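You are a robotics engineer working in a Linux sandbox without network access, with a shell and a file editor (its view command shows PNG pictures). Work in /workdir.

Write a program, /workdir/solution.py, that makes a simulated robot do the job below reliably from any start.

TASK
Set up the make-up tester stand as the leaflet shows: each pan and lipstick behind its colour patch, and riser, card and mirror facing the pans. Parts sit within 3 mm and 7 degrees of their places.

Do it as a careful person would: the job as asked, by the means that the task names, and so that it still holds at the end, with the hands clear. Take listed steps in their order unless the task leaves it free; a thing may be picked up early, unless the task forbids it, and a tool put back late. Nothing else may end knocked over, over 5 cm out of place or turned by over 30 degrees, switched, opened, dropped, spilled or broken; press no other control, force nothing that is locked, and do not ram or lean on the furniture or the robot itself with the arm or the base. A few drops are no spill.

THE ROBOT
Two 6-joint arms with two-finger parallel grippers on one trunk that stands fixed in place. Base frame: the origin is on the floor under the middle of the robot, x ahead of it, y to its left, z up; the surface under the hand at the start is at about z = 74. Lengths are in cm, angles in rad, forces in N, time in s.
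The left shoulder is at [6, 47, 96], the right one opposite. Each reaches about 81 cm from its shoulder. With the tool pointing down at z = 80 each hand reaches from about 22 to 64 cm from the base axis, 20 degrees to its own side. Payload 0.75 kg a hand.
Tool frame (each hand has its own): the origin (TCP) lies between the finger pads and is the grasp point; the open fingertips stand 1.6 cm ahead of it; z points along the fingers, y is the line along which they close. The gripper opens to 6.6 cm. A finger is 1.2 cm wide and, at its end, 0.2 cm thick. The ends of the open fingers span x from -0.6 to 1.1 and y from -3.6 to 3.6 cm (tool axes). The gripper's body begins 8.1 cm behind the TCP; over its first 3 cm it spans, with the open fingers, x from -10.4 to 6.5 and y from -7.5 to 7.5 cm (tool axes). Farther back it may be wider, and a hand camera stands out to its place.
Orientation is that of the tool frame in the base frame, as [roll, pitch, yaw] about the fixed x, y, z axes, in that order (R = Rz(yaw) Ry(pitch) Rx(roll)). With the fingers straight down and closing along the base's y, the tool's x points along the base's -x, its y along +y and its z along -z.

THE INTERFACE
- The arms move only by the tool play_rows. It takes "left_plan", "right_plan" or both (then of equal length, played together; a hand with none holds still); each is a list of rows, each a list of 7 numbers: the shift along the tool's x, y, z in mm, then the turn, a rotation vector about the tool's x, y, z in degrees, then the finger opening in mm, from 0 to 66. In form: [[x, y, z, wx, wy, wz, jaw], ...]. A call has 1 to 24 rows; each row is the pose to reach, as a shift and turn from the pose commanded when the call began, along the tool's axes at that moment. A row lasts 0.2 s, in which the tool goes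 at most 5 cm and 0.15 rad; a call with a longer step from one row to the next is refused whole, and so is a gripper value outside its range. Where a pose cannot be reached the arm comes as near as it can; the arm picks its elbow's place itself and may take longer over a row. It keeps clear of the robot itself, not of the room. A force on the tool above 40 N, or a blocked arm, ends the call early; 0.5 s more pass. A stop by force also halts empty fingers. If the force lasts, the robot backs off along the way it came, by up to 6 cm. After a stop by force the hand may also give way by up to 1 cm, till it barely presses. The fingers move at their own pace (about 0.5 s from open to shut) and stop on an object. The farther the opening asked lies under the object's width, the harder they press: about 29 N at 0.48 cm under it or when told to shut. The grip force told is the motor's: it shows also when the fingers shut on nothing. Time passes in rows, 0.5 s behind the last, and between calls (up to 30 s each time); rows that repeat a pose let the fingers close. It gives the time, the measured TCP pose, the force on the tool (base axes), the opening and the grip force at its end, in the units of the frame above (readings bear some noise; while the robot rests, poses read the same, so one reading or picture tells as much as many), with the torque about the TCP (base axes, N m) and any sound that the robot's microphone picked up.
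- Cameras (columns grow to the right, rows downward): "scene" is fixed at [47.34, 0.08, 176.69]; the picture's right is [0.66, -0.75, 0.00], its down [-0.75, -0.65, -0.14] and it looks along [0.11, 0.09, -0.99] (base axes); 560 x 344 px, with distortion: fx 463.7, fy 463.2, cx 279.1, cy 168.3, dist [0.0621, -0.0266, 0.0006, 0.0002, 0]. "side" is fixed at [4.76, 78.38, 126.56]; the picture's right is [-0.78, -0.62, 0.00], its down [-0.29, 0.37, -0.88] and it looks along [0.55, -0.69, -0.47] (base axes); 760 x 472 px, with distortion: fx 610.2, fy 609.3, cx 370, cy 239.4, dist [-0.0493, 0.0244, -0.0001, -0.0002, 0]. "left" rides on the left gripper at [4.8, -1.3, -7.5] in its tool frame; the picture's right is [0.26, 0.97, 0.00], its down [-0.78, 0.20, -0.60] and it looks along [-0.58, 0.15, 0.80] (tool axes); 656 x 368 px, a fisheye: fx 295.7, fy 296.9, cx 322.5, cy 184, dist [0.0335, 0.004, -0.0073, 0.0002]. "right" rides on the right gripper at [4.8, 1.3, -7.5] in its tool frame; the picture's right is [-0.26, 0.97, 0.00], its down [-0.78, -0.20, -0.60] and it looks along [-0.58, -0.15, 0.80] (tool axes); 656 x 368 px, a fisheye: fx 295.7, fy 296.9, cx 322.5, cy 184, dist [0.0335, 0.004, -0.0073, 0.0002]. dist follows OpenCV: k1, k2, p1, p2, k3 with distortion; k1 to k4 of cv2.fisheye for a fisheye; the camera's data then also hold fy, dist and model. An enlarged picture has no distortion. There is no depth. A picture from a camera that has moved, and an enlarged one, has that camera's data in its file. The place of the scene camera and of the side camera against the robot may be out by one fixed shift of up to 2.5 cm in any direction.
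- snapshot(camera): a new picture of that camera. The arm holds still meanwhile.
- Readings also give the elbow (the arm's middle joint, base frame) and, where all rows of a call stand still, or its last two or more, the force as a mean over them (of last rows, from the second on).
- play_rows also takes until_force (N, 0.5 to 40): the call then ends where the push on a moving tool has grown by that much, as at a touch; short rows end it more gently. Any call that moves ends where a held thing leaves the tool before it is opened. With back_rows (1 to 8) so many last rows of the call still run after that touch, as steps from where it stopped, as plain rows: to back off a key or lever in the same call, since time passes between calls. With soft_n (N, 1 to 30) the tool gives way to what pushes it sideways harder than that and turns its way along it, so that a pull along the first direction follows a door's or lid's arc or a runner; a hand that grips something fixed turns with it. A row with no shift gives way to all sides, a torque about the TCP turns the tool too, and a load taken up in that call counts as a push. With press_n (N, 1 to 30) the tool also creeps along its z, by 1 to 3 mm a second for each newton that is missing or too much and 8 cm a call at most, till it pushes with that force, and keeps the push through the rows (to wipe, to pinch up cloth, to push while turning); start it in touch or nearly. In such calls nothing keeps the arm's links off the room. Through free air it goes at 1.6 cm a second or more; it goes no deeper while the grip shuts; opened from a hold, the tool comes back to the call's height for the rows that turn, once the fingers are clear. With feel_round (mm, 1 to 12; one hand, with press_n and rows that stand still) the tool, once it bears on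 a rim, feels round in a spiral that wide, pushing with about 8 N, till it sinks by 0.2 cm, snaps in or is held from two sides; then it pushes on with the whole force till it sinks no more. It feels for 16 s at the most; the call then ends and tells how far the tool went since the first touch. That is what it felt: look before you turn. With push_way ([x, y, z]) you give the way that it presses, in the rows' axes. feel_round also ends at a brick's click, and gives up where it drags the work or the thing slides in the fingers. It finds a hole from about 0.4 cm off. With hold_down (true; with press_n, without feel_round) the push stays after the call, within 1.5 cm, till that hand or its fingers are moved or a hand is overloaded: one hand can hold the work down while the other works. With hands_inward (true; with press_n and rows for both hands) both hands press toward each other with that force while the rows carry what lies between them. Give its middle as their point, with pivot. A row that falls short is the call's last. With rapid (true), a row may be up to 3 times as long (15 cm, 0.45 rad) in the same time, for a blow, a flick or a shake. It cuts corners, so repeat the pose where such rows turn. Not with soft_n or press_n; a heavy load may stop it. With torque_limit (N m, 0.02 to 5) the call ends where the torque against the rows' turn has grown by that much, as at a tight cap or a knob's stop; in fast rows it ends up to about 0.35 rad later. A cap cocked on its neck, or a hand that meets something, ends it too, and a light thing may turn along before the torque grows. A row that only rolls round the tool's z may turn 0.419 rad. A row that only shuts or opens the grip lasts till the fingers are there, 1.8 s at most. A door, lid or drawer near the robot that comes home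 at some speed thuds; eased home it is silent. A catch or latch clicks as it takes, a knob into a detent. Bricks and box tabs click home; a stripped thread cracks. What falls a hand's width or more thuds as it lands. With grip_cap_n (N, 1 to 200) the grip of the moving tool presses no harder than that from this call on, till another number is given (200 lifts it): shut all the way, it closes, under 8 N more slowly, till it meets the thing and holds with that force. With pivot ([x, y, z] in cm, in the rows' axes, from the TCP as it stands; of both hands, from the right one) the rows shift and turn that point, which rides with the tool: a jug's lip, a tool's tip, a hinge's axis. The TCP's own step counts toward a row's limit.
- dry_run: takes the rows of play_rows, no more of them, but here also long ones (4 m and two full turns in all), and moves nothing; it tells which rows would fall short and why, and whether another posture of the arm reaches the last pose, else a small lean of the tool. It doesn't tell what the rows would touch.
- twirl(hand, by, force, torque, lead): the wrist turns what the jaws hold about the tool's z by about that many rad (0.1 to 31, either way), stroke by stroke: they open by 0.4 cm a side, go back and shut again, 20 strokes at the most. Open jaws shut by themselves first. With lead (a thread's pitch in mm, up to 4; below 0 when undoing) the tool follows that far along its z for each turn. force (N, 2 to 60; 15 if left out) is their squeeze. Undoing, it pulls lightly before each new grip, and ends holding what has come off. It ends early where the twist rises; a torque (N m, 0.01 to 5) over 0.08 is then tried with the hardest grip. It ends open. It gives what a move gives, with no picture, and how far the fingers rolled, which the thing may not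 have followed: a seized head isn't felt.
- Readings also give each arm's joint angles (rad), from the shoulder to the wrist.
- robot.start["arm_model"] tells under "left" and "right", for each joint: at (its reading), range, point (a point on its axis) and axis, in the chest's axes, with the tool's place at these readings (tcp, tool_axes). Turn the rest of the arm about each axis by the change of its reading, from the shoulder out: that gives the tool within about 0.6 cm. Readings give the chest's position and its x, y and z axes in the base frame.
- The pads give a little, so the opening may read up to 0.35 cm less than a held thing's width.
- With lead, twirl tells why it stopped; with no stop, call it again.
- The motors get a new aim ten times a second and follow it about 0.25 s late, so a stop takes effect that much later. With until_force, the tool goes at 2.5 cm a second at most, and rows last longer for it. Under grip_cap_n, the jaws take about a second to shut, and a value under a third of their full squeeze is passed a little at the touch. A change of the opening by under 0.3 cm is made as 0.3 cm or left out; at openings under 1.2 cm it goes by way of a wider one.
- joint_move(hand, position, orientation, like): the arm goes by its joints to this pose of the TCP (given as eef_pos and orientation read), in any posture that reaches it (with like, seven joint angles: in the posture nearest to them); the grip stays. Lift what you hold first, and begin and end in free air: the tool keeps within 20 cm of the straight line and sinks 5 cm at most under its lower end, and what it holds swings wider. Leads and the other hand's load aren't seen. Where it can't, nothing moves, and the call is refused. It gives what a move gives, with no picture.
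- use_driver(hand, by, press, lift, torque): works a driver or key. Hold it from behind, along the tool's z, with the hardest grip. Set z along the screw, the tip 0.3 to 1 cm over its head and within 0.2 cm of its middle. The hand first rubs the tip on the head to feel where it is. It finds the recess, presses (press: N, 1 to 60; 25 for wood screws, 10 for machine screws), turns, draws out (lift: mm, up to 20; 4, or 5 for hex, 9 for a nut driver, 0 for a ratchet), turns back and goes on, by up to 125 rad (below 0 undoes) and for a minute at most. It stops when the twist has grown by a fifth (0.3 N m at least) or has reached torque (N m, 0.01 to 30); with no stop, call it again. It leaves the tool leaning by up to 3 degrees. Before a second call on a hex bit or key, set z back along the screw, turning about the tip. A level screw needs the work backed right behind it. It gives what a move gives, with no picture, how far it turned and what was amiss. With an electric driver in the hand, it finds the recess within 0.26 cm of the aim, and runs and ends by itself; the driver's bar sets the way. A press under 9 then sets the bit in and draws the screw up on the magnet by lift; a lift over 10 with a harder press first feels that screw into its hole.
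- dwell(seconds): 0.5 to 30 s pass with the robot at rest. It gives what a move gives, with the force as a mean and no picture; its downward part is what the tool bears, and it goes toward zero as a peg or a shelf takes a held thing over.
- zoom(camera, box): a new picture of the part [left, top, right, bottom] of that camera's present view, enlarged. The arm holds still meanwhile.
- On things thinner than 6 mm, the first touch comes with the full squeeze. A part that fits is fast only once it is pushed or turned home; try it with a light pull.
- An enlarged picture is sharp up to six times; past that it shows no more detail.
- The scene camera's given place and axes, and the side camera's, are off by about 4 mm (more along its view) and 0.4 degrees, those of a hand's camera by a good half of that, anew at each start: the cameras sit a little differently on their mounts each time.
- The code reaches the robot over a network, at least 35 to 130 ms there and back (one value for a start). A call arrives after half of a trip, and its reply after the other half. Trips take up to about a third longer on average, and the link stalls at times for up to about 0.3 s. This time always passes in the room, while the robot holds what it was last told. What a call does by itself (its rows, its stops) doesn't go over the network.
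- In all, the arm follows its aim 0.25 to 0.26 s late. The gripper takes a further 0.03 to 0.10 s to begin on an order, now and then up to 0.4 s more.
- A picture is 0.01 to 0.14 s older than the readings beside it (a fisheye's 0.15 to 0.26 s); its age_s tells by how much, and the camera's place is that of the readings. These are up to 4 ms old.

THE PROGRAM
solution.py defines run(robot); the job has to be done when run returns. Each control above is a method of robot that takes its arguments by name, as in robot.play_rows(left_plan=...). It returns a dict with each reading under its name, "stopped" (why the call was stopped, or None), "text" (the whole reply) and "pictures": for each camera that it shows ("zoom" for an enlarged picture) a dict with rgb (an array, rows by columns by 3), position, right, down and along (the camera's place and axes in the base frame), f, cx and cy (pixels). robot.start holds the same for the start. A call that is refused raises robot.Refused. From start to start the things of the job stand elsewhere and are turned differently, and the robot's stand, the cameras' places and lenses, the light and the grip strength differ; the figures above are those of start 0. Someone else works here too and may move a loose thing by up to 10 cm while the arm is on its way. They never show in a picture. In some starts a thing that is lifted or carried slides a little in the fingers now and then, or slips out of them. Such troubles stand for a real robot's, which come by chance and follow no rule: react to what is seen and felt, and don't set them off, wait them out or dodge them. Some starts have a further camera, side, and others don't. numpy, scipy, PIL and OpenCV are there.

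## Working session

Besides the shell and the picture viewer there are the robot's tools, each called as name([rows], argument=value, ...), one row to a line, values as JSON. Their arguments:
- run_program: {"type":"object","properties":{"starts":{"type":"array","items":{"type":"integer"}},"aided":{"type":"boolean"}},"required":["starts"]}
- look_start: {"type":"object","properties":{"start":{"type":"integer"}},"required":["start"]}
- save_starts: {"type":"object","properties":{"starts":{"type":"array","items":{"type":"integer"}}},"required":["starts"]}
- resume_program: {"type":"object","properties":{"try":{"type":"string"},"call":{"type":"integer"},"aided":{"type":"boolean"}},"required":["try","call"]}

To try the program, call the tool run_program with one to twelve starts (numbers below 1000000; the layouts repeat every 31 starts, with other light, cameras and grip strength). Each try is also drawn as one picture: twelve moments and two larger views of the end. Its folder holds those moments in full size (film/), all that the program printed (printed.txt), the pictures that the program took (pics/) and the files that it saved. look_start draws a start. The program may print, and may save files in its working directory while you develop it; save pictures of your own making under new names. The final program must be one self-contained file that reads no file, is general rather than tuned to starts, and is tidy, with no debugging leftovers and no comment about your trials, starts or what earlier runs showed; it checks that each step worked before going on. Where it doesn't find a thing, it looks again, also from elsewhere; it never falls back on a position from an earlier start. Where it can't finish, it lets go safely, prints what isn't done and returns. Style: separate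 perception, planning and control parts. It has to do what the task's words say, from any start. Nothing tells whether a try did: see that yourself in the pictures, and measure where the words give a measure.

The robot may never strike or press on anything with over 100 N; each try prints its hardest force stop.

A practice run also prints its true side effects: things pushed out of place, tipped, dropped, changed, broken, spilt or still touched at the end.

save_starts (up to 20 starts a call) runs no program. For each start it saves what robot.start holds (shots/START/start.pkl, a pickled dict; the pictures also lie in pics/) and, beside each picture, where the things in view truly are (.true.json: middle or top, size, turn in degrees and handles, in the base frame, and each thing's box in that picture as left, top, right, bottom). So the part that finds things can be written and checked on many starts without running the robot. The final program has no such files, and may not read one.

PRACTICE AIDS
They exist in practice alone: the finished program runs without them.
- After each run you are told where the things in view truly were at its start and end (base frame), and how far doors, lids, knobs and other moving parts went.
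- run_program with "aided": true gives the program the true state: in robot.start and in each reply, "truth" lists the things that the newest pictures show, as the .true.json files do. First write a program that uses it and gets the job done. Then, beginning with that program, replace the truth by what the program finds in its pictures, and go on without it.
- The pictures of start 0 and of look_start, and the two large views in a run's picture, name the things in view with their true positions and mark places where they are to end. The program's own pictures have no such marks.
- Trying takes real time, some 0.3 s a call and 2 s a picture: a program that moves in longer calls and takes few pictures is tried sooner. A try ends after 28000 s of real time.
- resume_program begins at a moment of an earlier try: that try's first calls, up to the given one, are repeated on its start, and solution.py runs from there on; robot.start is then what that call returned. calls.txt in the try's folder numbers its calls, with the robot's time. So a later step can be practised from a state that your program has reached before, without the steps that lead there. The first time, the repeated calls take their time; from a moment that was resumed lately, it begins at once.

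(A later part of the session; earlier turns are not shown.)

View /workdir/tmp/m.png

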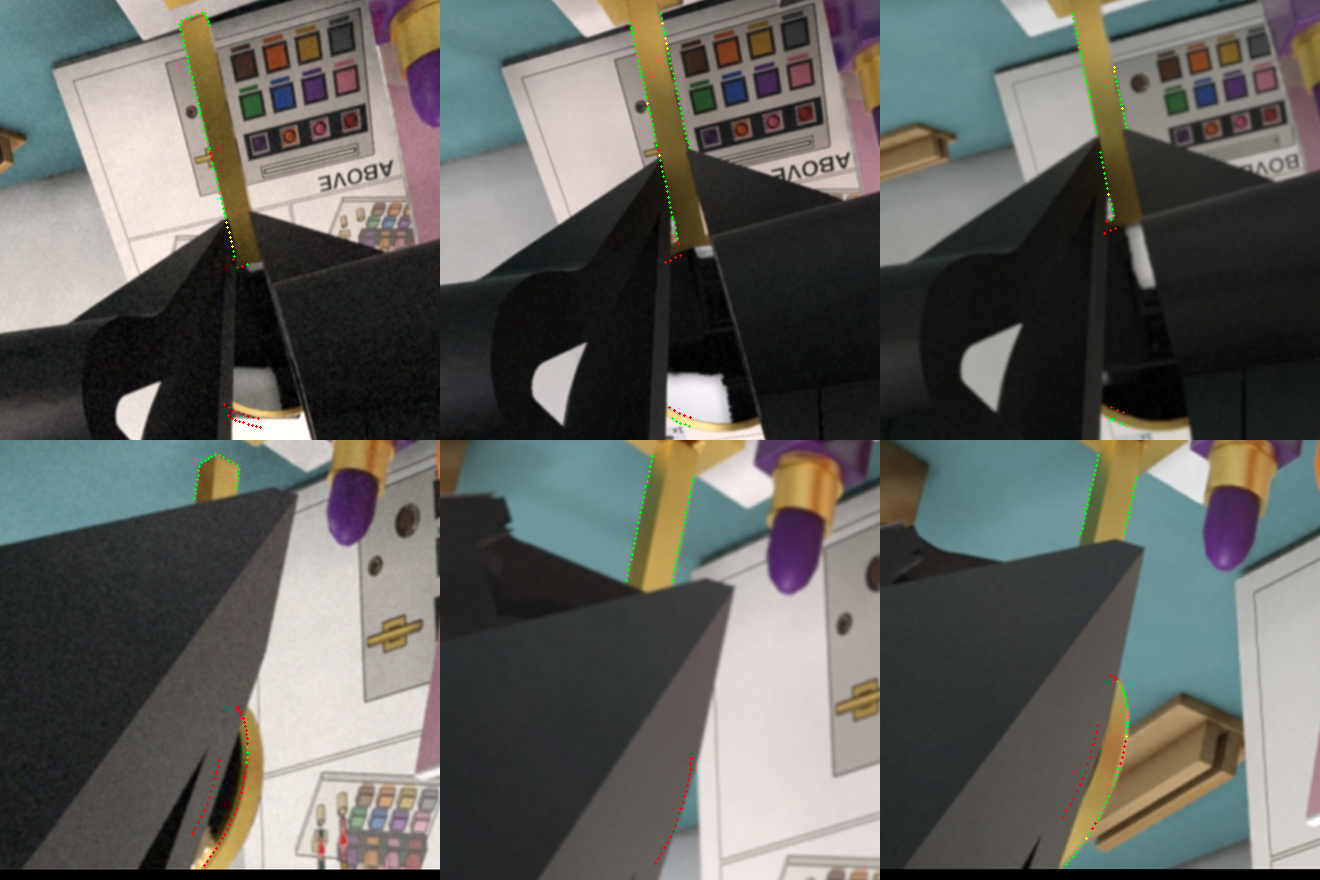

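```bash
cd /workdir && df -h . | tail -1 && ls && wc -l src/*.py
```

```text
/dev/vda        252G   23G   59G  28% /
build.py
pics
runs
shots
solution.py
src
start0
tmp
    43 src/p00_head.py
   222 src/p10_geometry.py
   114 src/p20_parts.py
   290 src/p25_things.py
   359 src/p30_vision.py
   173 src/p35_survey.py
   157 src/p38_look.py
    69 src/p40_kinematics.py
    89 src/p45_calibration.py
   337 src/p50_planning.py
   149 src/p60_control.py
   421 src/p70_job.py
  2423 total
```

```bash
cd /workdir && cat src/p70_job.py
```

```text
# ---------------------------------------------------------------------------
# The job
# ---------------------------------------------------------------------------

# Places on the table to look at, each with the slant of the look.
LOOKOUTS = [(51, 36, 35), (48, -8, 36), (58, -14, 40), (40, 14, 40), (56, -22, 42), (42, 36, 35), (40, -6, 35),
            (60, 38, 35), (62, -4, 30), (50, -18, 20), (48, 44, 20), (52, 2, 20), (36, 28, 20), (64, -22, 25)]
ABOVE_MOUTH, ENTERED = 0.35, 0.29
ATTEMPTS, ROUNDS = 10, 3


class Job:
    def __init__(self, robot):
        self.robot, self.scene = robot, Scene()
        self.arms = [Arm(robot, name) for name in ('left', 'right')]

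    @property
    def middle(self):
        """The base's place or, till that is known, the middle of the work area."""
        return (*WORK_AREA.mean(0)[:2], TABLE_Z) if self.scene.base.pose is None else self.scene.base.place

    def other(self, arm):
        return self.arms[arm is self.arms[0]]

    def nearest(self, part):
        return sorted(self.arms, key=lambda arm: length(part.place - arm.chain.shoulder))

    def obstacles(self, arm):
        return Obstacles(room_bodies(self.scene) + self.other(arm).bodies())

    def travel(self, arm, tool):
        goal = np.clip(arm.calibration.solve(tool), *arm.chain.limits.T)
        arm.sweep(route(arm, goal, self.obstacles(arm)))

    def park(self, arm, facing=None):
        """Takes the arm aside, to where its camera can watch the base, or the face of a wide part at the pose facing."""
        tool = None if facing is None else fronting(arm, facing, self.obstacles(arm))
        if tool is None:
            tool = watching(arm, (31, -40 * arm.chain.side, 108), np.add(self.middle, (0, 0, 4)))
        if length(six_of(inverse(arm.pose) @ tool) * (1, 1, 1, 40, 40, 40)) > 4:
            self.travel(arm, tool)
        if facing is not None:
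            arm.clear_view()

    def visit(self, arm, place, distance, slant):
        """Takes the arm to where its camera looks down at a place on the table, with the other arm out of the way."""
        self.park(self.other(arm))
        self.travel(arm, viewing(arm, (*place[:2], TABLE_Z), distance, slant))
        arm.clear_view()

    def take_in(self, view, arm, searches):
        """Brings all that is known up to date with a view; gives the fit of each thing that was expected in it."""
        fits = align(view, arm, self.scene, self.other(arm).bodies(), searches)
        review(view, self.scene, fits, riders_of(arm))
        search_all(view, self.scene, riders_of(arm))
        return fits

    def look(self, arm, points=None, searches=NEAR):
        view = arm.view(points)
        return view, self.take_in(view, arm, searches)

    def look_at(self, arm, place, slant):
        """Goes to see a place on the table from some way off."""
        self.visit(arm, place, 36, slant)
        view, fits = self.look(arm, searches=FAR)
        found = [part for part in self.scene.parts if part.root not in fits or fits[part.root].good]
        check_fronts(view, self.scene, found, [*arm.bodies(), *self.other(arm).bodies()])
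        return fits

    def look_on_base(self, arm, points=None):
        """A view that is calibrated on the base, as a list; it is empty if the base does not show."""
        known = self.scene.base.pose
        for again in (True, False):
            view, fits = self.look(arm, points, NEAR if points is None else FARTHEST)
            if locked(fits, self.scene):
                return [view]
            if again and not anchor(view if points is None else arm.view(), arm, self.scene):
                arm.calibration.distrust()
            if self.scene.base.pose is not known:
                raise Trouble('the base has been moved')
        return []

    def look_twice(self, arm, part):
        """Views of a part on or over the base: from the hand that is at it and, enlarged, from the other one."""
        around = np.array(list(itertools.product((-7, 7), (-7, 7), (-3, 12 if part is self.scene.card else 7)))) + part.place
        return self.look_on_base(arm) + self.look_on_base(self.other(arm), around)

    def look_at_load(self, arm, seat=None):
        """Finds the part in the arm's fingers; over the base, with the other hand's camera too."""
        part, over_base = arm.load, seat and seat.host and seat.host.root is self.scene.base
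        views = self.look_twice(arm, part) if over_base else [self.look(arm)[0]]
        if not views:
            self.park(arm)
            self.find_base(self.other(arm))
            raise Trouble('the base did not show')
        part.put(centred(part.pose, arm.pose, arm.grasp), arm)
        fit = fit_part(views, part, play_in_fingers(part), [*self.scene.bodies(), *arm.bodies(loaded=False)])
        if fit.share > 0.3:
            part.put(fit.pose, arm)

    def survey(self):
        """Finds the base, calibrates both arms on it and finds all other things."""
        scene = self.scene
        for arm in self.arms:
            arm.sweep([arm.chain.solve(shifted(20, -58 * arm.chain.side, 102) @ turned('y', 180))])
        plain = self.robot.start['pictures']['scene']
        box = box_around(plain, carry(inverse(camera_pose(plain)), np.clip(WORK_AREA, (36, -10, 0), (74, 44, 200))))
        view = View(self.robot.zoom(camera='scene', box=box)['pictures']['zoom'])
        play = moved_spread(spread(z=1.5, rx=0.3, ry=0.3), inverse(view.pose) @ shifted(*WORK_AREA.mean(0)))
        for thing in (scene.base, scene.leaflet):
            if fit := search(view, scene, thing, camera_spread=play if thing is scene.base else None):
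                scene.settle(thing, fit.pose)
        for arm in self.arms:
            self.find_base(arm)
        self.find_missing()

    def find_base(self, arm):
        """Goes to see the whole base, from several places if need be, and calibrates the arm on it."""
        for slant in (22, 10, 35) if arm.name == 'left' else (48, 55, 42):
            self.travel(arm, viewing(arm, self.middle, 34, slant))
            view = arm.view()
            if anchor(view, arm, self.scene):
                self.take_in(view, arm, NEAR)
                self.park(arm)
                return
        raise Trouble('the base was not found')

    def find_missing(self):
        """Looks at one place of the table after the other till all things are found, first where some were lost."""
        scene = self.scene
        near = [(*thing.place[:2], slant) for slant in (35, 20) for thing in scene.missing if thing.place is not None]
        for x, y, slant in near + LOOKOUTS:
            if all(thing.sought for thing in scene.missing):
                return
            self.look_at(self.arms[int(y < 5)], (x, y), slant)
        for thing in scene.missing:
            thing.sought = True
            for part in scene.load(thing):
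                part.lose()

    def find_front(self, part):
        """Looks at a part with a print from several places till it is clear which way it faces."""
        for slant, arm in zip((42, 42, 30, 52), self.nearest(part) * 2):
            if part.shape.marks and part.pose is not None and part.front_evidence < 0.3:
                self.look_at(arm, part.place, slant)

    def locate(self, arm, part, doubt):
        """Looks at a part that the arm is about to take."""
        holder, known = part.parent if part.parent in self.arms else None, part.pose
        loose = part if part.root is self.scene.base else part.root
        loose.doubt = max(loose.doubt, doubt)
        view, fits = self.look(arm)
        others = [*self.scene.bodies([part]), *arm.bodies()]
        if holder:
            fits[part] = fit_part([view], part, spread(doubt, doubt, doubt, 1.5, 1.5, 1.5), [*others, *holder.bodies(loaded=False)])
        elif part.parent is None and part.pose is not None and part in fits and fits[part].share < 0.7 and part.period == 90:
            fits[part] = fit_part([view], part, level_spread(part.pose, 0.15, 9), others, enough=0.7)
        if part not in fits or not fits[part].good or part.pose is None:
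            if holder is None and part.pose is not None:
                loose.lose()
                search_all(view, self.scene, riders_of(arm))
            raise Trouble(f'the {part.name} is not where it was')
        if holder is None and length(vector_of(inverse(known) @ part.pose)) > 0.25:
            raise Trouble(f'the {part.name} is not turned as it was')

    def take(self, arm, part, grasp):
        """Goes to the part and shuts the fingers on it."""
        part.failed.add((arm, grasp))
        arm.jaw = min(grasp.opening + 1, WIDEST)
        for _ in range(3):
            self.travel(arm, part.pose @ grasp.entry @ shifted(z=-STANDOFF))
            self.locate(arm, part, 0.6)
            if length((inverse(arm.pose) @ part.pose @ grasp.entry)[:2, 3]) < 0.7:
                break
        try:
            arm.jaw = grasp.opening
            arm.home_in(part.pose @ grasp.entry @ shifted(z=-1.3 - 1.2 * bool(grasp.lean)), 0.3, 2)
            self.locate(arm, part, 0.3)
            arm.home_in(part.pose @ grasp.entry, 0.13, trust=0.8)
            pose = part.pose @ grasp.tipping
            if grasp.lean:
                arm.straight(pose @ grasp.pose, 0.6, 0.8)
            arm.set_jaw(0)
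            if arm.width < 0.1 and part.stand and part.parent:  # they shut just short of a thin part
                print('   deeper')  # dev
                pose = shifted(*0.6 * arm.pose[:3, 2]) @ pose
                arm.set_jaw(grasp.opening)
                arm.straight(arm.pose @ shifted(z=0.6))
                arm.set_jaw(0)
            if not grasp.fits(arm.width):
                print('   width', arm.width, grasp.width)  # dev
                raise Trouble(f'the fingers missed the {part.name}')
        except Trouble:
            arm.let_go(grasp.opening)
            if part.strayed and part.parent is None:
                part.lose()
            raise
        part.failed.remove((arm, grasp))
        part.put(centred(pose, arm.pose, grasp), arm)
        arm.load, arm.grasp = part, grasp

    def pick(self, part, stop):
        self.park(self.other(stop.arm))
        part.offset = stop.seat.offset
        self.take(stop.arm, part, stop.grasp)
        stop.arm.straight(Seat(None, part.pose, stop.seat.depth).raised(stop.seat.depth + HOVER) @ inverse(part.offset))

    def hand_over(self, part, meeting):
        giver, taker = meeting.give.arm, meeting.take.arm
        self.park(taker)
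        self.travel(giver, meeting.pose @ inverse(part.offset))
        if part is self.scene.card:
            self.park(taker, part.pose)
            self.locate(taker, part, 0.8)
        else:
            self.look_at_load(giver)
        part.offset = part.offset @ meeting.turn
        self.take(taker, part, meeting.take.grasp)
        giver.let_go(giver.grasp.width + 2, STANDOFF + 2)
        self.park(giver)

    def line_up(self, arm, part, seat):
        """Brings the held part just over the seat, in steps from above so that the joints keep their way."""
        for _ in range(3):
            for height in (1.1, 0.7, ABOVE_MOUTH)[not seat.depth:]:
                arm.straight(seat.raised(seat.depth + height) @ inverse(part.offset))
            if not seat.depth:
                return
            self.look_at_load(arm, seat)
            miss = inverse(seat.pose) @ part.pose
            print('   miss', miss[:3, 3].round(2), np.degrees(vector_of(miss)).round(1))  # dev
            if length(miss[:2, 3]) < 0.16 and length(vector_of(miss)) < 0.035:
                return
            arm.straight(seat.raised(seat.depth + 1.5) @ inverse(part.offset))

    def press(self, arm, part, seat, poses):
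        """Leads the held part through these poses; gives how far it then is beside the seat and above it."""
        arm.glide([pose @ inverse(part.offset) for pose in poses], 0.3, trust=0)
        miss = (inverse(seat.pose) @ part.pose if seat.depth else part.pose - seat.pose)[:3, 3]
        print('   sunk', (inverse(seat.pose) @ poses[-1])[:3, 3].round(2), miss.round(2), np.degrees(vector_of(inverse(seat.pose) @ part.pose)).round(1))  # dev
        return miss[:2], miss[2]

    def enter(self, arm, part, seat, via):
        """Lowers the part by way of via into the seat's mouth; where it bears on the rim, slides it about with a light touch."""
        aside, entered = np.zeros(2), seat.raised(max(seat.depth - 0.55, -0.12))
        place, height = self.press(arm, part, seat, [*via, entered])
        toward = unit(carry(inverse(seat.pose), arm.chain.shoulder)[:2])
        for wanted in ([0.05 * toward, *(circle(0.2, 5) @ [toward, toward[::-1] * (-1, 1)])] if seat.depth else ()):
            if height < seat.depth - ENTERED:
                break
            aside = aside + wanted - place
            aside = wanted + (aside - wanted) / max(length(aside - wanted) / 0.3, 1)
            place, height = self.press(arm, part, seat, [entered @ shifted(*aside)])
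        return place, height

    def insert(self, part, stop):
        """Lines the held part up with its seat and lowers it there. Tells whether it went in."""
        arm, seat = stop.arm, stop.seat
        mouth, via = corner_first(stop) if part is self.scene.card else (seat, [])
        self.line_up(arm, part, mouth)
        place, height = self.enter(arm, part, mouth, [mouth.raised(seat.depth + 0.1)])
        if via and height < seat.depth - ENTERED:
            place, height = self.enter(arm, part, seat, [pose @ shifted(y=0.6 * place[1]) for pose in via])
        if seat.depth > 0.6 and height < seat.depth - ENTERED:
            place, height = self.press(arm, part, seat, [seat.raised(-0.15) @ shifted(*0.6 * place)])
        sunk = height < np.clip(0.45 * seat.depth, 0.25, 0.5) + seat.slant / 40
        return sunk and (not (part.stand and seat.depth) or self.is_in(arm, part, seat))

    def set_down(self, part, stop):
        """Brings the held part to the seat and lets go of it there."""
        arm, seat = stop.arm, stop.seat
        self.travel(arm, seat.raised(seat.depth + HOVER) @ inverse(part.offset))
        if part in (self.scene.card, self.scene.riser) and seat.depth:
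            self.park(self.other(arm), seat.pose)
        self.look_at_load(arm, seat)
        slide = part.offset @ stop.grasp.pose
        if length(vector_of(slide)) > 0.15 or length(carry(slide, FINGERTIP) - FINGERTIP) > 0.6:
            raise Trouble(f'the {part.name} has slid in the fingers')
        try:
            for _ in range(4):
                if self.insert(part, stop):
                    break
                arm.straight(shifted(z=seat.depth + 1.5 - (part.pose - seat.pose)[2, 3]) @ arm.pose)
                self.look_at_load(arm, seat)
            else:
                part.failed.add((arm, arm.grasp))
                raise Trouble(f'the {part.name} did not go in')
        except Trouble:
            if arm.load and part.pose[2, 3] < seat.pose[2, 3] + seat.depth + HOVER:
                arm.straight(shifted(z=seat.depth + HOVER) @ arm.pose)
            raise
        upright = min(part.turns, key=lambda turn: length(vector_of(inverse(part.home.pose @ turn) @ seat.pose)))
        part.seated = part.home.turned(upright) if seat.host is part.home.host else None
        part.put(seat.pose, seat.host)
        arm.let_go(stop.opening)
        if stop.grasp.righting is not None:
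            part.lose()
        if part.done:
            check_seat(self.look_twice(arm, part), self.scene, part, [*arm.bodies(), *self.other(arm).bodies()])

    def is_in(self, arm, part, seat):
        """Looks whether the held part is in its hole."""
        self.look_at_load(arm, seat)
        miss = inverse(seat.pose) @ part.pose
        print('   seen', miss[:3, 3].round(2), np.degrees(vector_of(miss)).round(1))  # dev
        return miss[2, 3] < 0.5 * seat.depth and lean_of(miss) < 5

    def inspect(self):
        """Looks at the whole stand with both hands and checks every part on it."""
        base, views = self.scene.base, []
        for arm, slant in zip(self.arms, (25, 48)):
            self.visit(arm, base.place, 32, slant)
            views += self.look_on_base(arm, carry(base.pose, base.shape.points + (0, 0, 3)))
            self.park(arm)
        for part in self.scene.parts:
            check_seat(views, self.scene, part, [])

    def shed(self, arm):
        """Puts what the arm holds back into its stand or, failing that, down on the table."""
        part = arm.load
        with self.attempt():
            if part and (stop := return_leg(self.scene, arm)):
                self.set_down(part, stop)
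        if arm.load is None:
            return
        tool = shedding(self.scene, arm)
        if tool is not None:
            self.travel(arm, shifted(z=HOVER) @ tool)
            arm.straight(tool, trust=0)
        part.lose()
        arm.let_go(arm.grasp.width + RELEASE_ROOM)

    def empty_hands(self, keep=None):
        for arm in self.arms:
            if arm.load not in (None, keep):
                self.shed(arm)

    def next_leg(self, part):
        """What to move next for the sake of a part, which may be a neighbour in its way, and the steps of that."""
        cost, steps = plan(self.scene, part, self.arms)
        print(part.name, 'cost', round(cost, 2), steps and [(s.arm.name, round(180 - lean_of(s.grasp.pose)), s.grasp.lean, s.grasp.width) for s in steps[:2]], steps and len(steps))  # dev
        if steps:
            return part, steps
        if part.parent not in self.arms:
            neighbour, steps = clearing_leg(self.scene, part, self.arms)
            if steps:
                return neighbour, steps
            self.look_at(self.nearest(part)[0], part.place, 35)
        elif not part.failed:
            if part.stand and (steps := relay_leg(self.scene, part, self.arms)):
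                return part, steps
            self.shed(part.parent)
        part.failed.clear()
        raise Trouble(f'no way was found for the {part.name}')

    def advance(self, part):
        """Takes a part to its place, or a stage nearer to it."""
        self.empty_hands(keep=part)
        self.find_missing()
        if part.parent not in self.arms and part.pose is not None:
            self.find_front(part)
        if part.pose is None or part.home.host.pose is None:
            raise Trouble(f'the {part.name} or its place was not found')
        moved, steps = self.next_leg(part)
        if isinstance(steps[0], Stop):
            self.pick(moved, steps[0])
        for meeting in steps[2:]:
            self.hand_over(moved, meeting)
        if isinstance(steps[1], Stop):
            self.set_down(moved, steps[1])

    def install(self, part):
        """Tries several times to get a part to its place."""
        part.root.sought = False
        for _ in range(ATTEMPTS):
            if part.done or part.home.host in self.scene.parts and not part.home.host.done:
                return
            with self.attempt():
                self.advance(part)

    @contextlib.contextmanager
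    def attempt(self):
        """Reports a step that does not work out, and goes on after it."""
        try:
            yield
        except (Trouble, self.robot.Refused) as trouble:
            print(f'Trouble: {trouble}.')

    def assemble(self):
        """Goes through the leaflet, and again for what is not in place after that."""
        for _ in range(ROUNDS):
            with self.attempt():
                if not all(arm.anchored for arm in self.arms):
                    self.survey()
                for part in self.scene.parts:
                    self.install(part)
                self.empty_hands()
                self.inspect()
                if all(part.done for part in self.scene.parts):
                    return
        for arm in self.arms:
            with self.attempt():
                self.shed(arm)
                self.park(arm)


def centred(pose, tool, grasp):
    """Where a part at pose comes to lie when the fingers shut on it: their faces bring its own in line."""
    held = inverse(tool) @ pose
    meant = inverse(grasp.pose)
    point = carry(grasp.pose, FINGERTIP)
    error = vector_of(held[:3, :3] @ meant[:3, :3].T) * (0, 1, 0)
    rotation = rotation_of(error) @ meant[:3, :3]
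    return tool @ rigid(rotation, carry(held, point) * (1, 0, 1) - rotation @ point)


def run(robot):
    job = Job(robot)
    job.assemble()
    undone = [part.name for part in job.scene.parts if not part.done]
    print(f"Not in place: {', '.join(undone)}." if undone else 'All parts are in place.')
```

```bash
cd /workdir && cat src/p60_control.py && sed -n 230,337p src/p50_planning.py
```

```text
# ---------------------------------------------------------------------------
# Control
# ---------------------------------------------------------------------------

WIDE_BOX = [100, 0, 550, 200]
STILL = 0.0005


class Trouble(Exception):
    """A step did not work out."""


def eased(count):
    share = np.arange(1, count + 1) / count
    return share - 0.6 * np.sin(2 * np.pi * share) / (2 * np.pi)


class Arm:
    """One arm with its hand and camera. aim is the posture whose pose was commanded last."""

    def __init__(self, robot, name):
        self.robot, self.name = robot, name
        self.chain = Chain(robot.start['arm_model'][name], robot.start['chest position'])
        self.read(robot.start)
        self.calibration, self.band = Calibration(self.chain, self.joints), DeadBand(self.chain)
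        self.aim, self.ways, self.jaw = self.joints, np.zeros(6), WIDEST
        self.load, self.grasp, self.anchored = None, None, False
        self.mount = mount_from_fingers(self.zoom(WIDE_BOX), self.chain.tool(self.joints), round(self.width, 1))

    def read(self, reply):
        """Takes the joints from the readings, refined by the finer reading of the tool's place."""
        joints = np.array(reply[f'{self.name}_joint angles'])[JOINTS]
        slope = self.chain.jacobian(joints)[:3]
        miss = carry(inverse(self.chain.tool(joints)), reply[f'{self.name}_eef_pos'])
        self.joints = joints + np.linalg.solve(slope.T @ slope + 400 * np.eye(6), slope.T @ miss)
        self.width = reply[f'{self.name}_gripper_width']

    @property
    def pose(self):
        return self.calibration.frames(self.joints)[1]

    def bodies(self, loaded=True):
        """The forearm, the hand and, if loaded, what it holds."""
        forearm, tool = self.calibration.frames(self.joints)
        fingers = finger_shape(round(self.grasp.width if self.load else self.width, 1))
        bodies = [(FOREARM, forearm), (palm_shape(self.chain.side), tool), (fingers, tool)]
        return [*bodies, (self.load.shape, self.load.pose)] if self.load and loaded else bodies

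    def zoom(self, box):
        return self.robot.zoom(camera=self.name, box=box)['pictures']['zoom']

    def view(self, points=None):
        """A new view from the hand's camera: a wide one, or one of these points."""
        self.calibration.move_to(self.joints)
        camera = self.pose @ self.mount
        plain = self.robot.start['pictures'][self.name]
        view = View(self.zoom(WIDE_BOX if points is None else box_around(plain, carry(inverse(camera), points))))
        view.pose = camera
        return view

    def play(self, aims, **options):
        """Commands these postures in turn."""
        postures, last = [], self.aim
        for aim in aims:
            step = six_of(inverse(self.chain.tool(last)) @ self.chain.tool(aim))
            postures += list(np.linspace(last, aim, int(max(length(step[:3]) / 4.3, length(step[3:]) / 0.13)) + 2)[1:])
            last = aim
        for first in range(0, len(postures), 24):
            batch, back = postures[first:first + 24], inverse(self.chain.tool(self.aim))
            steps = [six_of(back @ self.chain.tool(aim)) for aim in batch]
            rows = [np.r_[10 * step[:3], np.degrees(step[3:]), 10 * self.jaw].round(4).tolist() for step in steps]
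            reply = self.robot.play_rows(**{f'{self.name}_plan': rows}, **options)
            self.read(reply)
            self.aim = batch[-1]
            if reply['stopped']:
                self.aim, self.ways = self.joints, np.zeros(6)
                self.band.blur(2)
            if self.load and self.jaw == 0 and self.width < 0.4 * self.grasp.width:
                part = self.load
                part.lose()
                self.let_go(self.grasp.opening)
                raise Trouble(f'the {part.name} slipped out of the fingers')
            if reply['stopped']:
                raise Trouble(f"the {self.name} arm was stopped: {reply['stopped']}")

    def follow(self, path, trust=2.5):
        """Leads the joints along a path of postures and tells whether the tool ended within trust of its goal.

        Such a miss is put down to the joints, and learnt from; a greater one means that the hand bears on something.
        """
        start, last, ways, aims = self.joints, self.joints, np.zeros(6), []
        for posture in path:
            moving = np.abs(posture - last) > STILL
            ways = np.where(moving, np.sign(posture - last), ways)
            if not aims and (ways != self.ways).any():
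                aims.append(last + self.band.lead(last, 0.9 * ways))
            last = np.where(moving, posture, last)
            aims.append(last + self.band.lead(last, ways))
        self.ways = ways
        self.band.blur(length(last - start))
        self.play(aims + aims[-1:])
        free = length((self.chain.tool(last) - self.chain.tool(self.joints))[:3, 3]) < trust
        if free:
            self.band.learn(self.joints, ways, last - self.joints)
        return free

    def sweep(self, corners):
        """Goes through these postures at an even pace, starting and ending gently."""
        corners = np.array([self.joints, *corners])
        marks = np.cumsum([0, *(self.chain.travel(*pair) + 1e-3 for pair in zip(corners, corners[1:]))])
        at = marks[-1] * eased(int(marks[-1] / 2.5) + 3)
        self.follow(np.column_stack([np.interp(at, marks, column) for column in corners.T]))

    def glide(self, poses, pace=1.2, trust=2.0):
        """Takes the tool through these poses in straight lines, by about pace a row."""
        path = []
        for start, end in zip([self.pose, *poses], poses):
            step = six_of(inverse(start) @ end)
            count = int((length(step[:3]) + 12 * length(step[3:])) / pace) + 2
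            path += [self.calibration.solve(between(start, end, share)) for share in eased(count)]
        return self.follow(path, trust)

    def straight(self, pose, pace=1.2, trust=2.0):
        return self.glide([pose], pace, trust)

    def home_in(self, pose, within, tries=3, trust=2.0):
        """Takes the tool to pose and corrects till the readings have it within this distance, on the level."""
        for _ in range(tries):
            if not self.straight(pose, trust=trust):
                raise Trouble(f'the {self.name} hand met something')
            if length((carry(self.pose, FINGERTIP) - carry(pose, FINGERTIP)) * (1, 1, 0.4)) < within:
                break

    def set_jaw(self, opening, **options):
        self.jaw = min(opening, WIDEST)
        self.play([self.aim] * 3, **options)

    def clear_view(self):
        """Opens empty fingers wide, out of the camera's way."""
        if self.load is None and self.jaw < WIDEST:
            self.set_jaw(WIDEST)

    def let_go(self, opening, back=STANDOFF):
        """Opens the fingers and draws them back."""
        self.load = None
        self.set_jaw(opening)
        self.straight(self.pose @ shifted(z=-back))


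    """Steps that hand a held part to the other arm only for that to hand it back in a better grasp; or None."""
    hold = Hold.of(part.parent)
    held, hands = {(hold.arm, hold.grasp): [hold]}, [(arm, grasp) for arm, grasp in hands_for(part, arms) if not grasp.lean]
    relays = {hand: [Hold(*hand)] for hand in hands if passing_leg(part, held, {hand: [Hold(*hand)]})[1]}
    back = passing_leg(part, relays, stops(hands, part, part.home, False, Obstacles(room_bodies(scene))))[1]
    return back and passing_leg(part, held, {(back[0].arm, back[0].grasp): [back[0]]})[1]


def clearing_leg(scene, part, arms):
    """If a neighbour leaves no room to pick the part up: that neighbour, and the steps that put it aside on the table."""
    def is_free(without):
        return bool(free_stops(stops(hands_for(part, arms), part, part.seat, True, Obstacles(room_bodies(scene, without)))))

    loose = [other for other in scene.parts if other in scene.standing([part]) and other.rests and not other.done]
    for other in [] if is_free([part]) else sorted(loose, key=lambda other: length(other.place - part.place))[:3]:
        if is_free([part, other]):
            hands, obstacles = hands_for(other, arms), Obstacles(room_bodies(scene, [other]))
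            picks, places = (stops(hands, other, seat, seat is not other.home, obstacles) for seat in (other.seat, other.home))
            return other, table_leg(scene, other, picks, places, obstacles)[1]
    return None, None


def plan(scene, part, arms):
    """The next steps for a part: a pick or a hold, a place, and maybe a meeting between them. None if there is no way."""
    obstacles = Obstacles(room_bodies(scene, [part, *scene.load(part)]))
    hands = hands_for(part, arms)
    if part.parent in arms:
        hold = Hold.of(part.parent)
        picks = {(hold.arm, hold.grasp): [hold]}
        hands += list(picks) * ((hold.arm, hold.arm.grasp) not in part.failed)
    else:
        picks = stops(hands, part, part.seat, True, obstacles)
    cost, steps = direct_leg(picks, stops([hand for hand in hands if hand in picks], part, part.home, False, obstacles))
    if cost > 3.5:
        places = stops([(arm, grasp) for arm, grasp in hands if not grasp.lean], part, part.home, False, obstacles)
        other_cost, other = passing_leg(part, picks, places) if part.stand else (BLOCKED, None)
        if not part.stand or part.parent is None and not (steps or other):
            other_cost, other = table_leg(scene, part, picks, places, obstacles)
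        if other_cost + 1.5 < cost:
            cost, steps = other_cost, other
    return cost, steps


def corner_first(stop):
    """How a card goes into its slot: the seat at which one corner dips in, well short of the slot's end,
    and the poses by which the card is then slid to that end and levelled."""
    def way(side):
        tipped, end = turned_about((6 * side, 0, 0), 'y', 6 * side), seat.pose @ shifted(0.3 * side, 0, seat.depth - 0.65)
        return Seat(seat.host, seat.offset @ shifted(x=-side) @ tipped, seat.depth), [end @ tipped, end]

    def cost(side):
        tools = [way(side)[0].raised(height) @ grasp.pose for height in (0, HOVER)]
        return strain(stop.arm, tools) - 0.2 * side * carry(grasp.pose, FINGERTIP)[0]

    seat, grasp = stop.seat, stop.grasp
    return way(min((-1, 1), key=cost))


def route(arm, goal, obstacles):
    """Postures that lead from where the arm is to the joints goal, raised and drawn back as far as is needed."""
    def aside(joints, rise, back):
        tool = arm.calibration.frames(joints)[1]
        inward = unit((arm.chain.shoulder - tool[:3, 3]) * (1, 1, 0))
        return np.clip(arm.calibration.solve(shifted(*back * inward + (0, 0, rise)) @ tool), *arm.chain.limits.T)

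    def cost_at(joints):
        cost = obstacles.arm_cost(arm, joints, arm.width if arm.load else max(arm.width, arm.jaw), (0.1, 1.5))
        if arm.load:
            cost += obstacles.crowding(arm.load.shape, arm.calibration.frames(joints)[1] @ arm.load.offset, 0.2, 1.8)
        return cost

    best, best_cost = None, math.inf
    for rise, back in sorted(itertools.product((0, 3, 6, 10, 15, 21), (0, 5, 11)), key=sum):
        corners = [arm.joints, aside(arm.joints, rise, back), aside(goal, rise, back), goal] if rise + back else [arm.joints, goal]
        cost = 0.04 * (rise + back)
        for joints in (start + share * (end - start) for start, end in zip(corners, corners[1:])
                       for share in np.linspace(0, 1, int(arm.chain.travel(start, end) / 2.5) + 2)[1:]):
            cost += max(cost_at(joints) - 0.2, 0) if cost < best_cost else 0
        if cost < best_cost:
            best, best_cost = corners[1:], cost
    return best


def viewing(arm, target, distance, slant):
    """The tool's pose from which its camera sees the target, looking down at it by slant from the plumb line."""
    ahead = np.subtract(target, arm.chain.shoulder)
    sight = turned('z', math.degrees(math.atan2(ahead[1], ahead[0]))) @ turned('y', 180 - slant)
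    return shifted(*target) @ sight @ shifted(z=-distance) @ turned('y', 12) @ shifted(*-arm.mount[:3, 3])


def watching(arm, eye, target):
    """The tool's pose with its camera at eye and the target in view."""
    x, y, z = np.subtract(target, eye)
    sight = turned('z', math.degrees(math.atan2(y, x))) @ turned('y', math.degrees(math.atan2(math.hypot(x, y), z)))
    return shifted(*eye) @ sight @ turned('y', 15) @ shifted(*-arm.mount[:3, 3])


def fronting(arm, pose, obstacles):
    """A pose of the tool, well clear of all things, from which its camera has a full view of a part's face; or None."""
    sights = [carry(turned('z', 180 + aside * arm.chain.side) @ turned('y', -rise), (distance, 0, 0))
              for aside in range(10, 111, 10) for rise in (30, 40, 50) for distance in (28, 35, 42)]
    for sight in sorted(sights, key=lambda sight: length(sight) / 100 - abs(unit(sight) @ pose[:3, 1])):
        tool = watching(arm, pose[:3, 3] + sight, carry(pose, (0, 0, 3)))
        if tool[0, 3] > 24 and strain(arm, [tool]) < 0.5 \
                and obstacles.arm_cost(arm, arm.calibration.solve(tool), WIDEST, (5, 6)) < 0.1:
            return tool
    return None
```

```bash
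cd /workdir && cat tmp/full.py tmp/short.py tmp/short.json && cat tmp/fs.py && cat build.py && ls runs | tail -30
```

```text
import sys; sys.path.insert(0,'/workdir/tmp')
from dev import *
import traceback
def run(robot):
    out=sys.stdout; sys.stdout=open('log.txt','w',buffering=1); t0=time.time()
    robot=Spy(robot); hook(robot)
    try: sol.run(robot)
    except Exception: traceback.print_exc(file=sys.stdout)
    sys.stdout.close(); sys.stdout=out
    L=open('log.txt').read().splitlines()
    print(f'{robot.n} calls {time.time()-t0:.0f}s cpu {time.process_time():.0f}',{k:round(v) for k,v in TIMES.items()},' | '.join([l.strip()[:90] for l in L if l.startswith('Trouble')][:8]+L[-1:]))
import sys; sys.path.insert(0,'/workdir/tmp')
from dev import *
import traceback,json
def run(robot):
    out=sys.stdout; sys.stdout=open('log.txt','w',buffering=1); t0=time.time()
    st=os.getcwd().split('start')[-1]; cfg=json.load(open('/workdir/tmp/short.json')); cfg=cfg.get(st,cfg['*'])
    robot=Spy(robot); hook(robot); oldp=sol.Job.pick; drops=dict(cfg.get('drop',{}))
    def pick(job,part,stop):
        oldp(job,part,stop)
        if part.name in drops:
            height,tip,*over=drops.pop(part.name); arm=stop.arm
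            arm.straight(shifted(z=6)@arm.pose)
            if over:
                at=carry(job.scene.base.pose,[*over,0])[:2] if abs(over[0])<20 else np.array(over)
                job.travel(arm,shifted(*(at-part.pose[:2,3]))@arm.pose)
            if tip:
                goals=[arm.pose@turned('x',t) for t in (tip,-tip)]
                job.travel(arm,min(goals,key=lambda g:strain(arm,[g])))
            arm.straight(shifted(z=TABLE_Z+height-carry(part.pose,part.shape.points)[:,2].min())@arm.pose)
            robot.play_rows(**{f'{arm.name}_plan':[[0,0,0,0,0,0,10*arm.grasp.width+20]]*7}); print('DROPPED',part.name,robot.n)
            arm.jaw=arm.grasp.width+2; arm.straight(arm.pose@shifted(z=-6)); arm.jaw=0
    sol.Job.pick=pick
    try:
        job=sol.Job(robot); job.survey()
        for part in job.scene.parts:
            if part.name in cfg['parts']: job.install(part)
        job.inspect(); print('undone',[p.name for p in job.scene.parts if p.name in cfg['parts'] and not p.done])
    except Exception: traceback.print_exc(file=sys.stdout)
    sys.stdout.close(); sys.stdout=out
    L=open('log.txt').read().splitlines()
    print(f'{robot.n} calls {time.time()-t0:.0f}s',' | '.join([l.strip()[:90] for l in L if l.startswith('Trouble')][:8]+L[-1:]))
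{"*":{"parts":["riser"]}}
# per part: number of insert calls (line-up..enter cycles) and presses, troubles
import glob,re,sys,collections
N=collections.defaultdict(list); T=collections.Counter()
for d in sorted(glob.glob('/workdir/runs/0*')):
    if int(d.split('/')[-1][:3]) not in map(int,sys.argv[1:]): continue
    try: L=open(d+'/log.txt').read()
    except: continue
    for m in re.finditer(r'== (.*?) call.*?(?=\n== |\Z)',L,re.S):
        k=m.group(1); k=k.split()[-1] if k.split()[-1] in('pan','lipstick') else k
        s=''.join('m' if l.startswith('   miss') else 's' if l.startswith('   sunk') else '' for l in m.group(0).splitlines())
        c=re.findall(r'm+s+',s)
        if c: N[k].append((len(c),c[0].count('s')))
        for t in re.findall(r'Trouble: (.*)',m.group(0)): T[re.sub(r'\w+ (pan|lipstick)',r'\1',t)[:70]]+=1
for k,v in N.items(): print(f'{k:11s}',len(v),'inserts',sorted(collections.Counter(a for a,b in v).items()),'first presses',sorted(collections.Counter(b for a,b in v).items()))
for t,n in T.most_common(): print(n,t)
import glob,sys
src=''.join(open(f).read() for f in sorted(glob.glob('/workdir/src/p*.py')))
if len(sys.argv)>1: src=''.join(l for l in src.splitlines(True) if not l.rstrip().endswith('# dev'))
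open(sys.argv[1] if len(sys.argv)>1 else '/workdir/tmp/sol.py','w').write(src.rstrip()+'\n')
030_start96
030_start98
031_start103
031_start82
032_start103
032_start82
033_start82
034_start108
034_start110
034_start111
034_start112
035_start120
035_start121
035_start122
035_start123
035_start124
035_start125
035_start126
035_start127
035_start128
035_start129
035_start130
035_start131
036_start120
036_start121
036_start130
036_start74
036_start79
036_start98
037_start122
```

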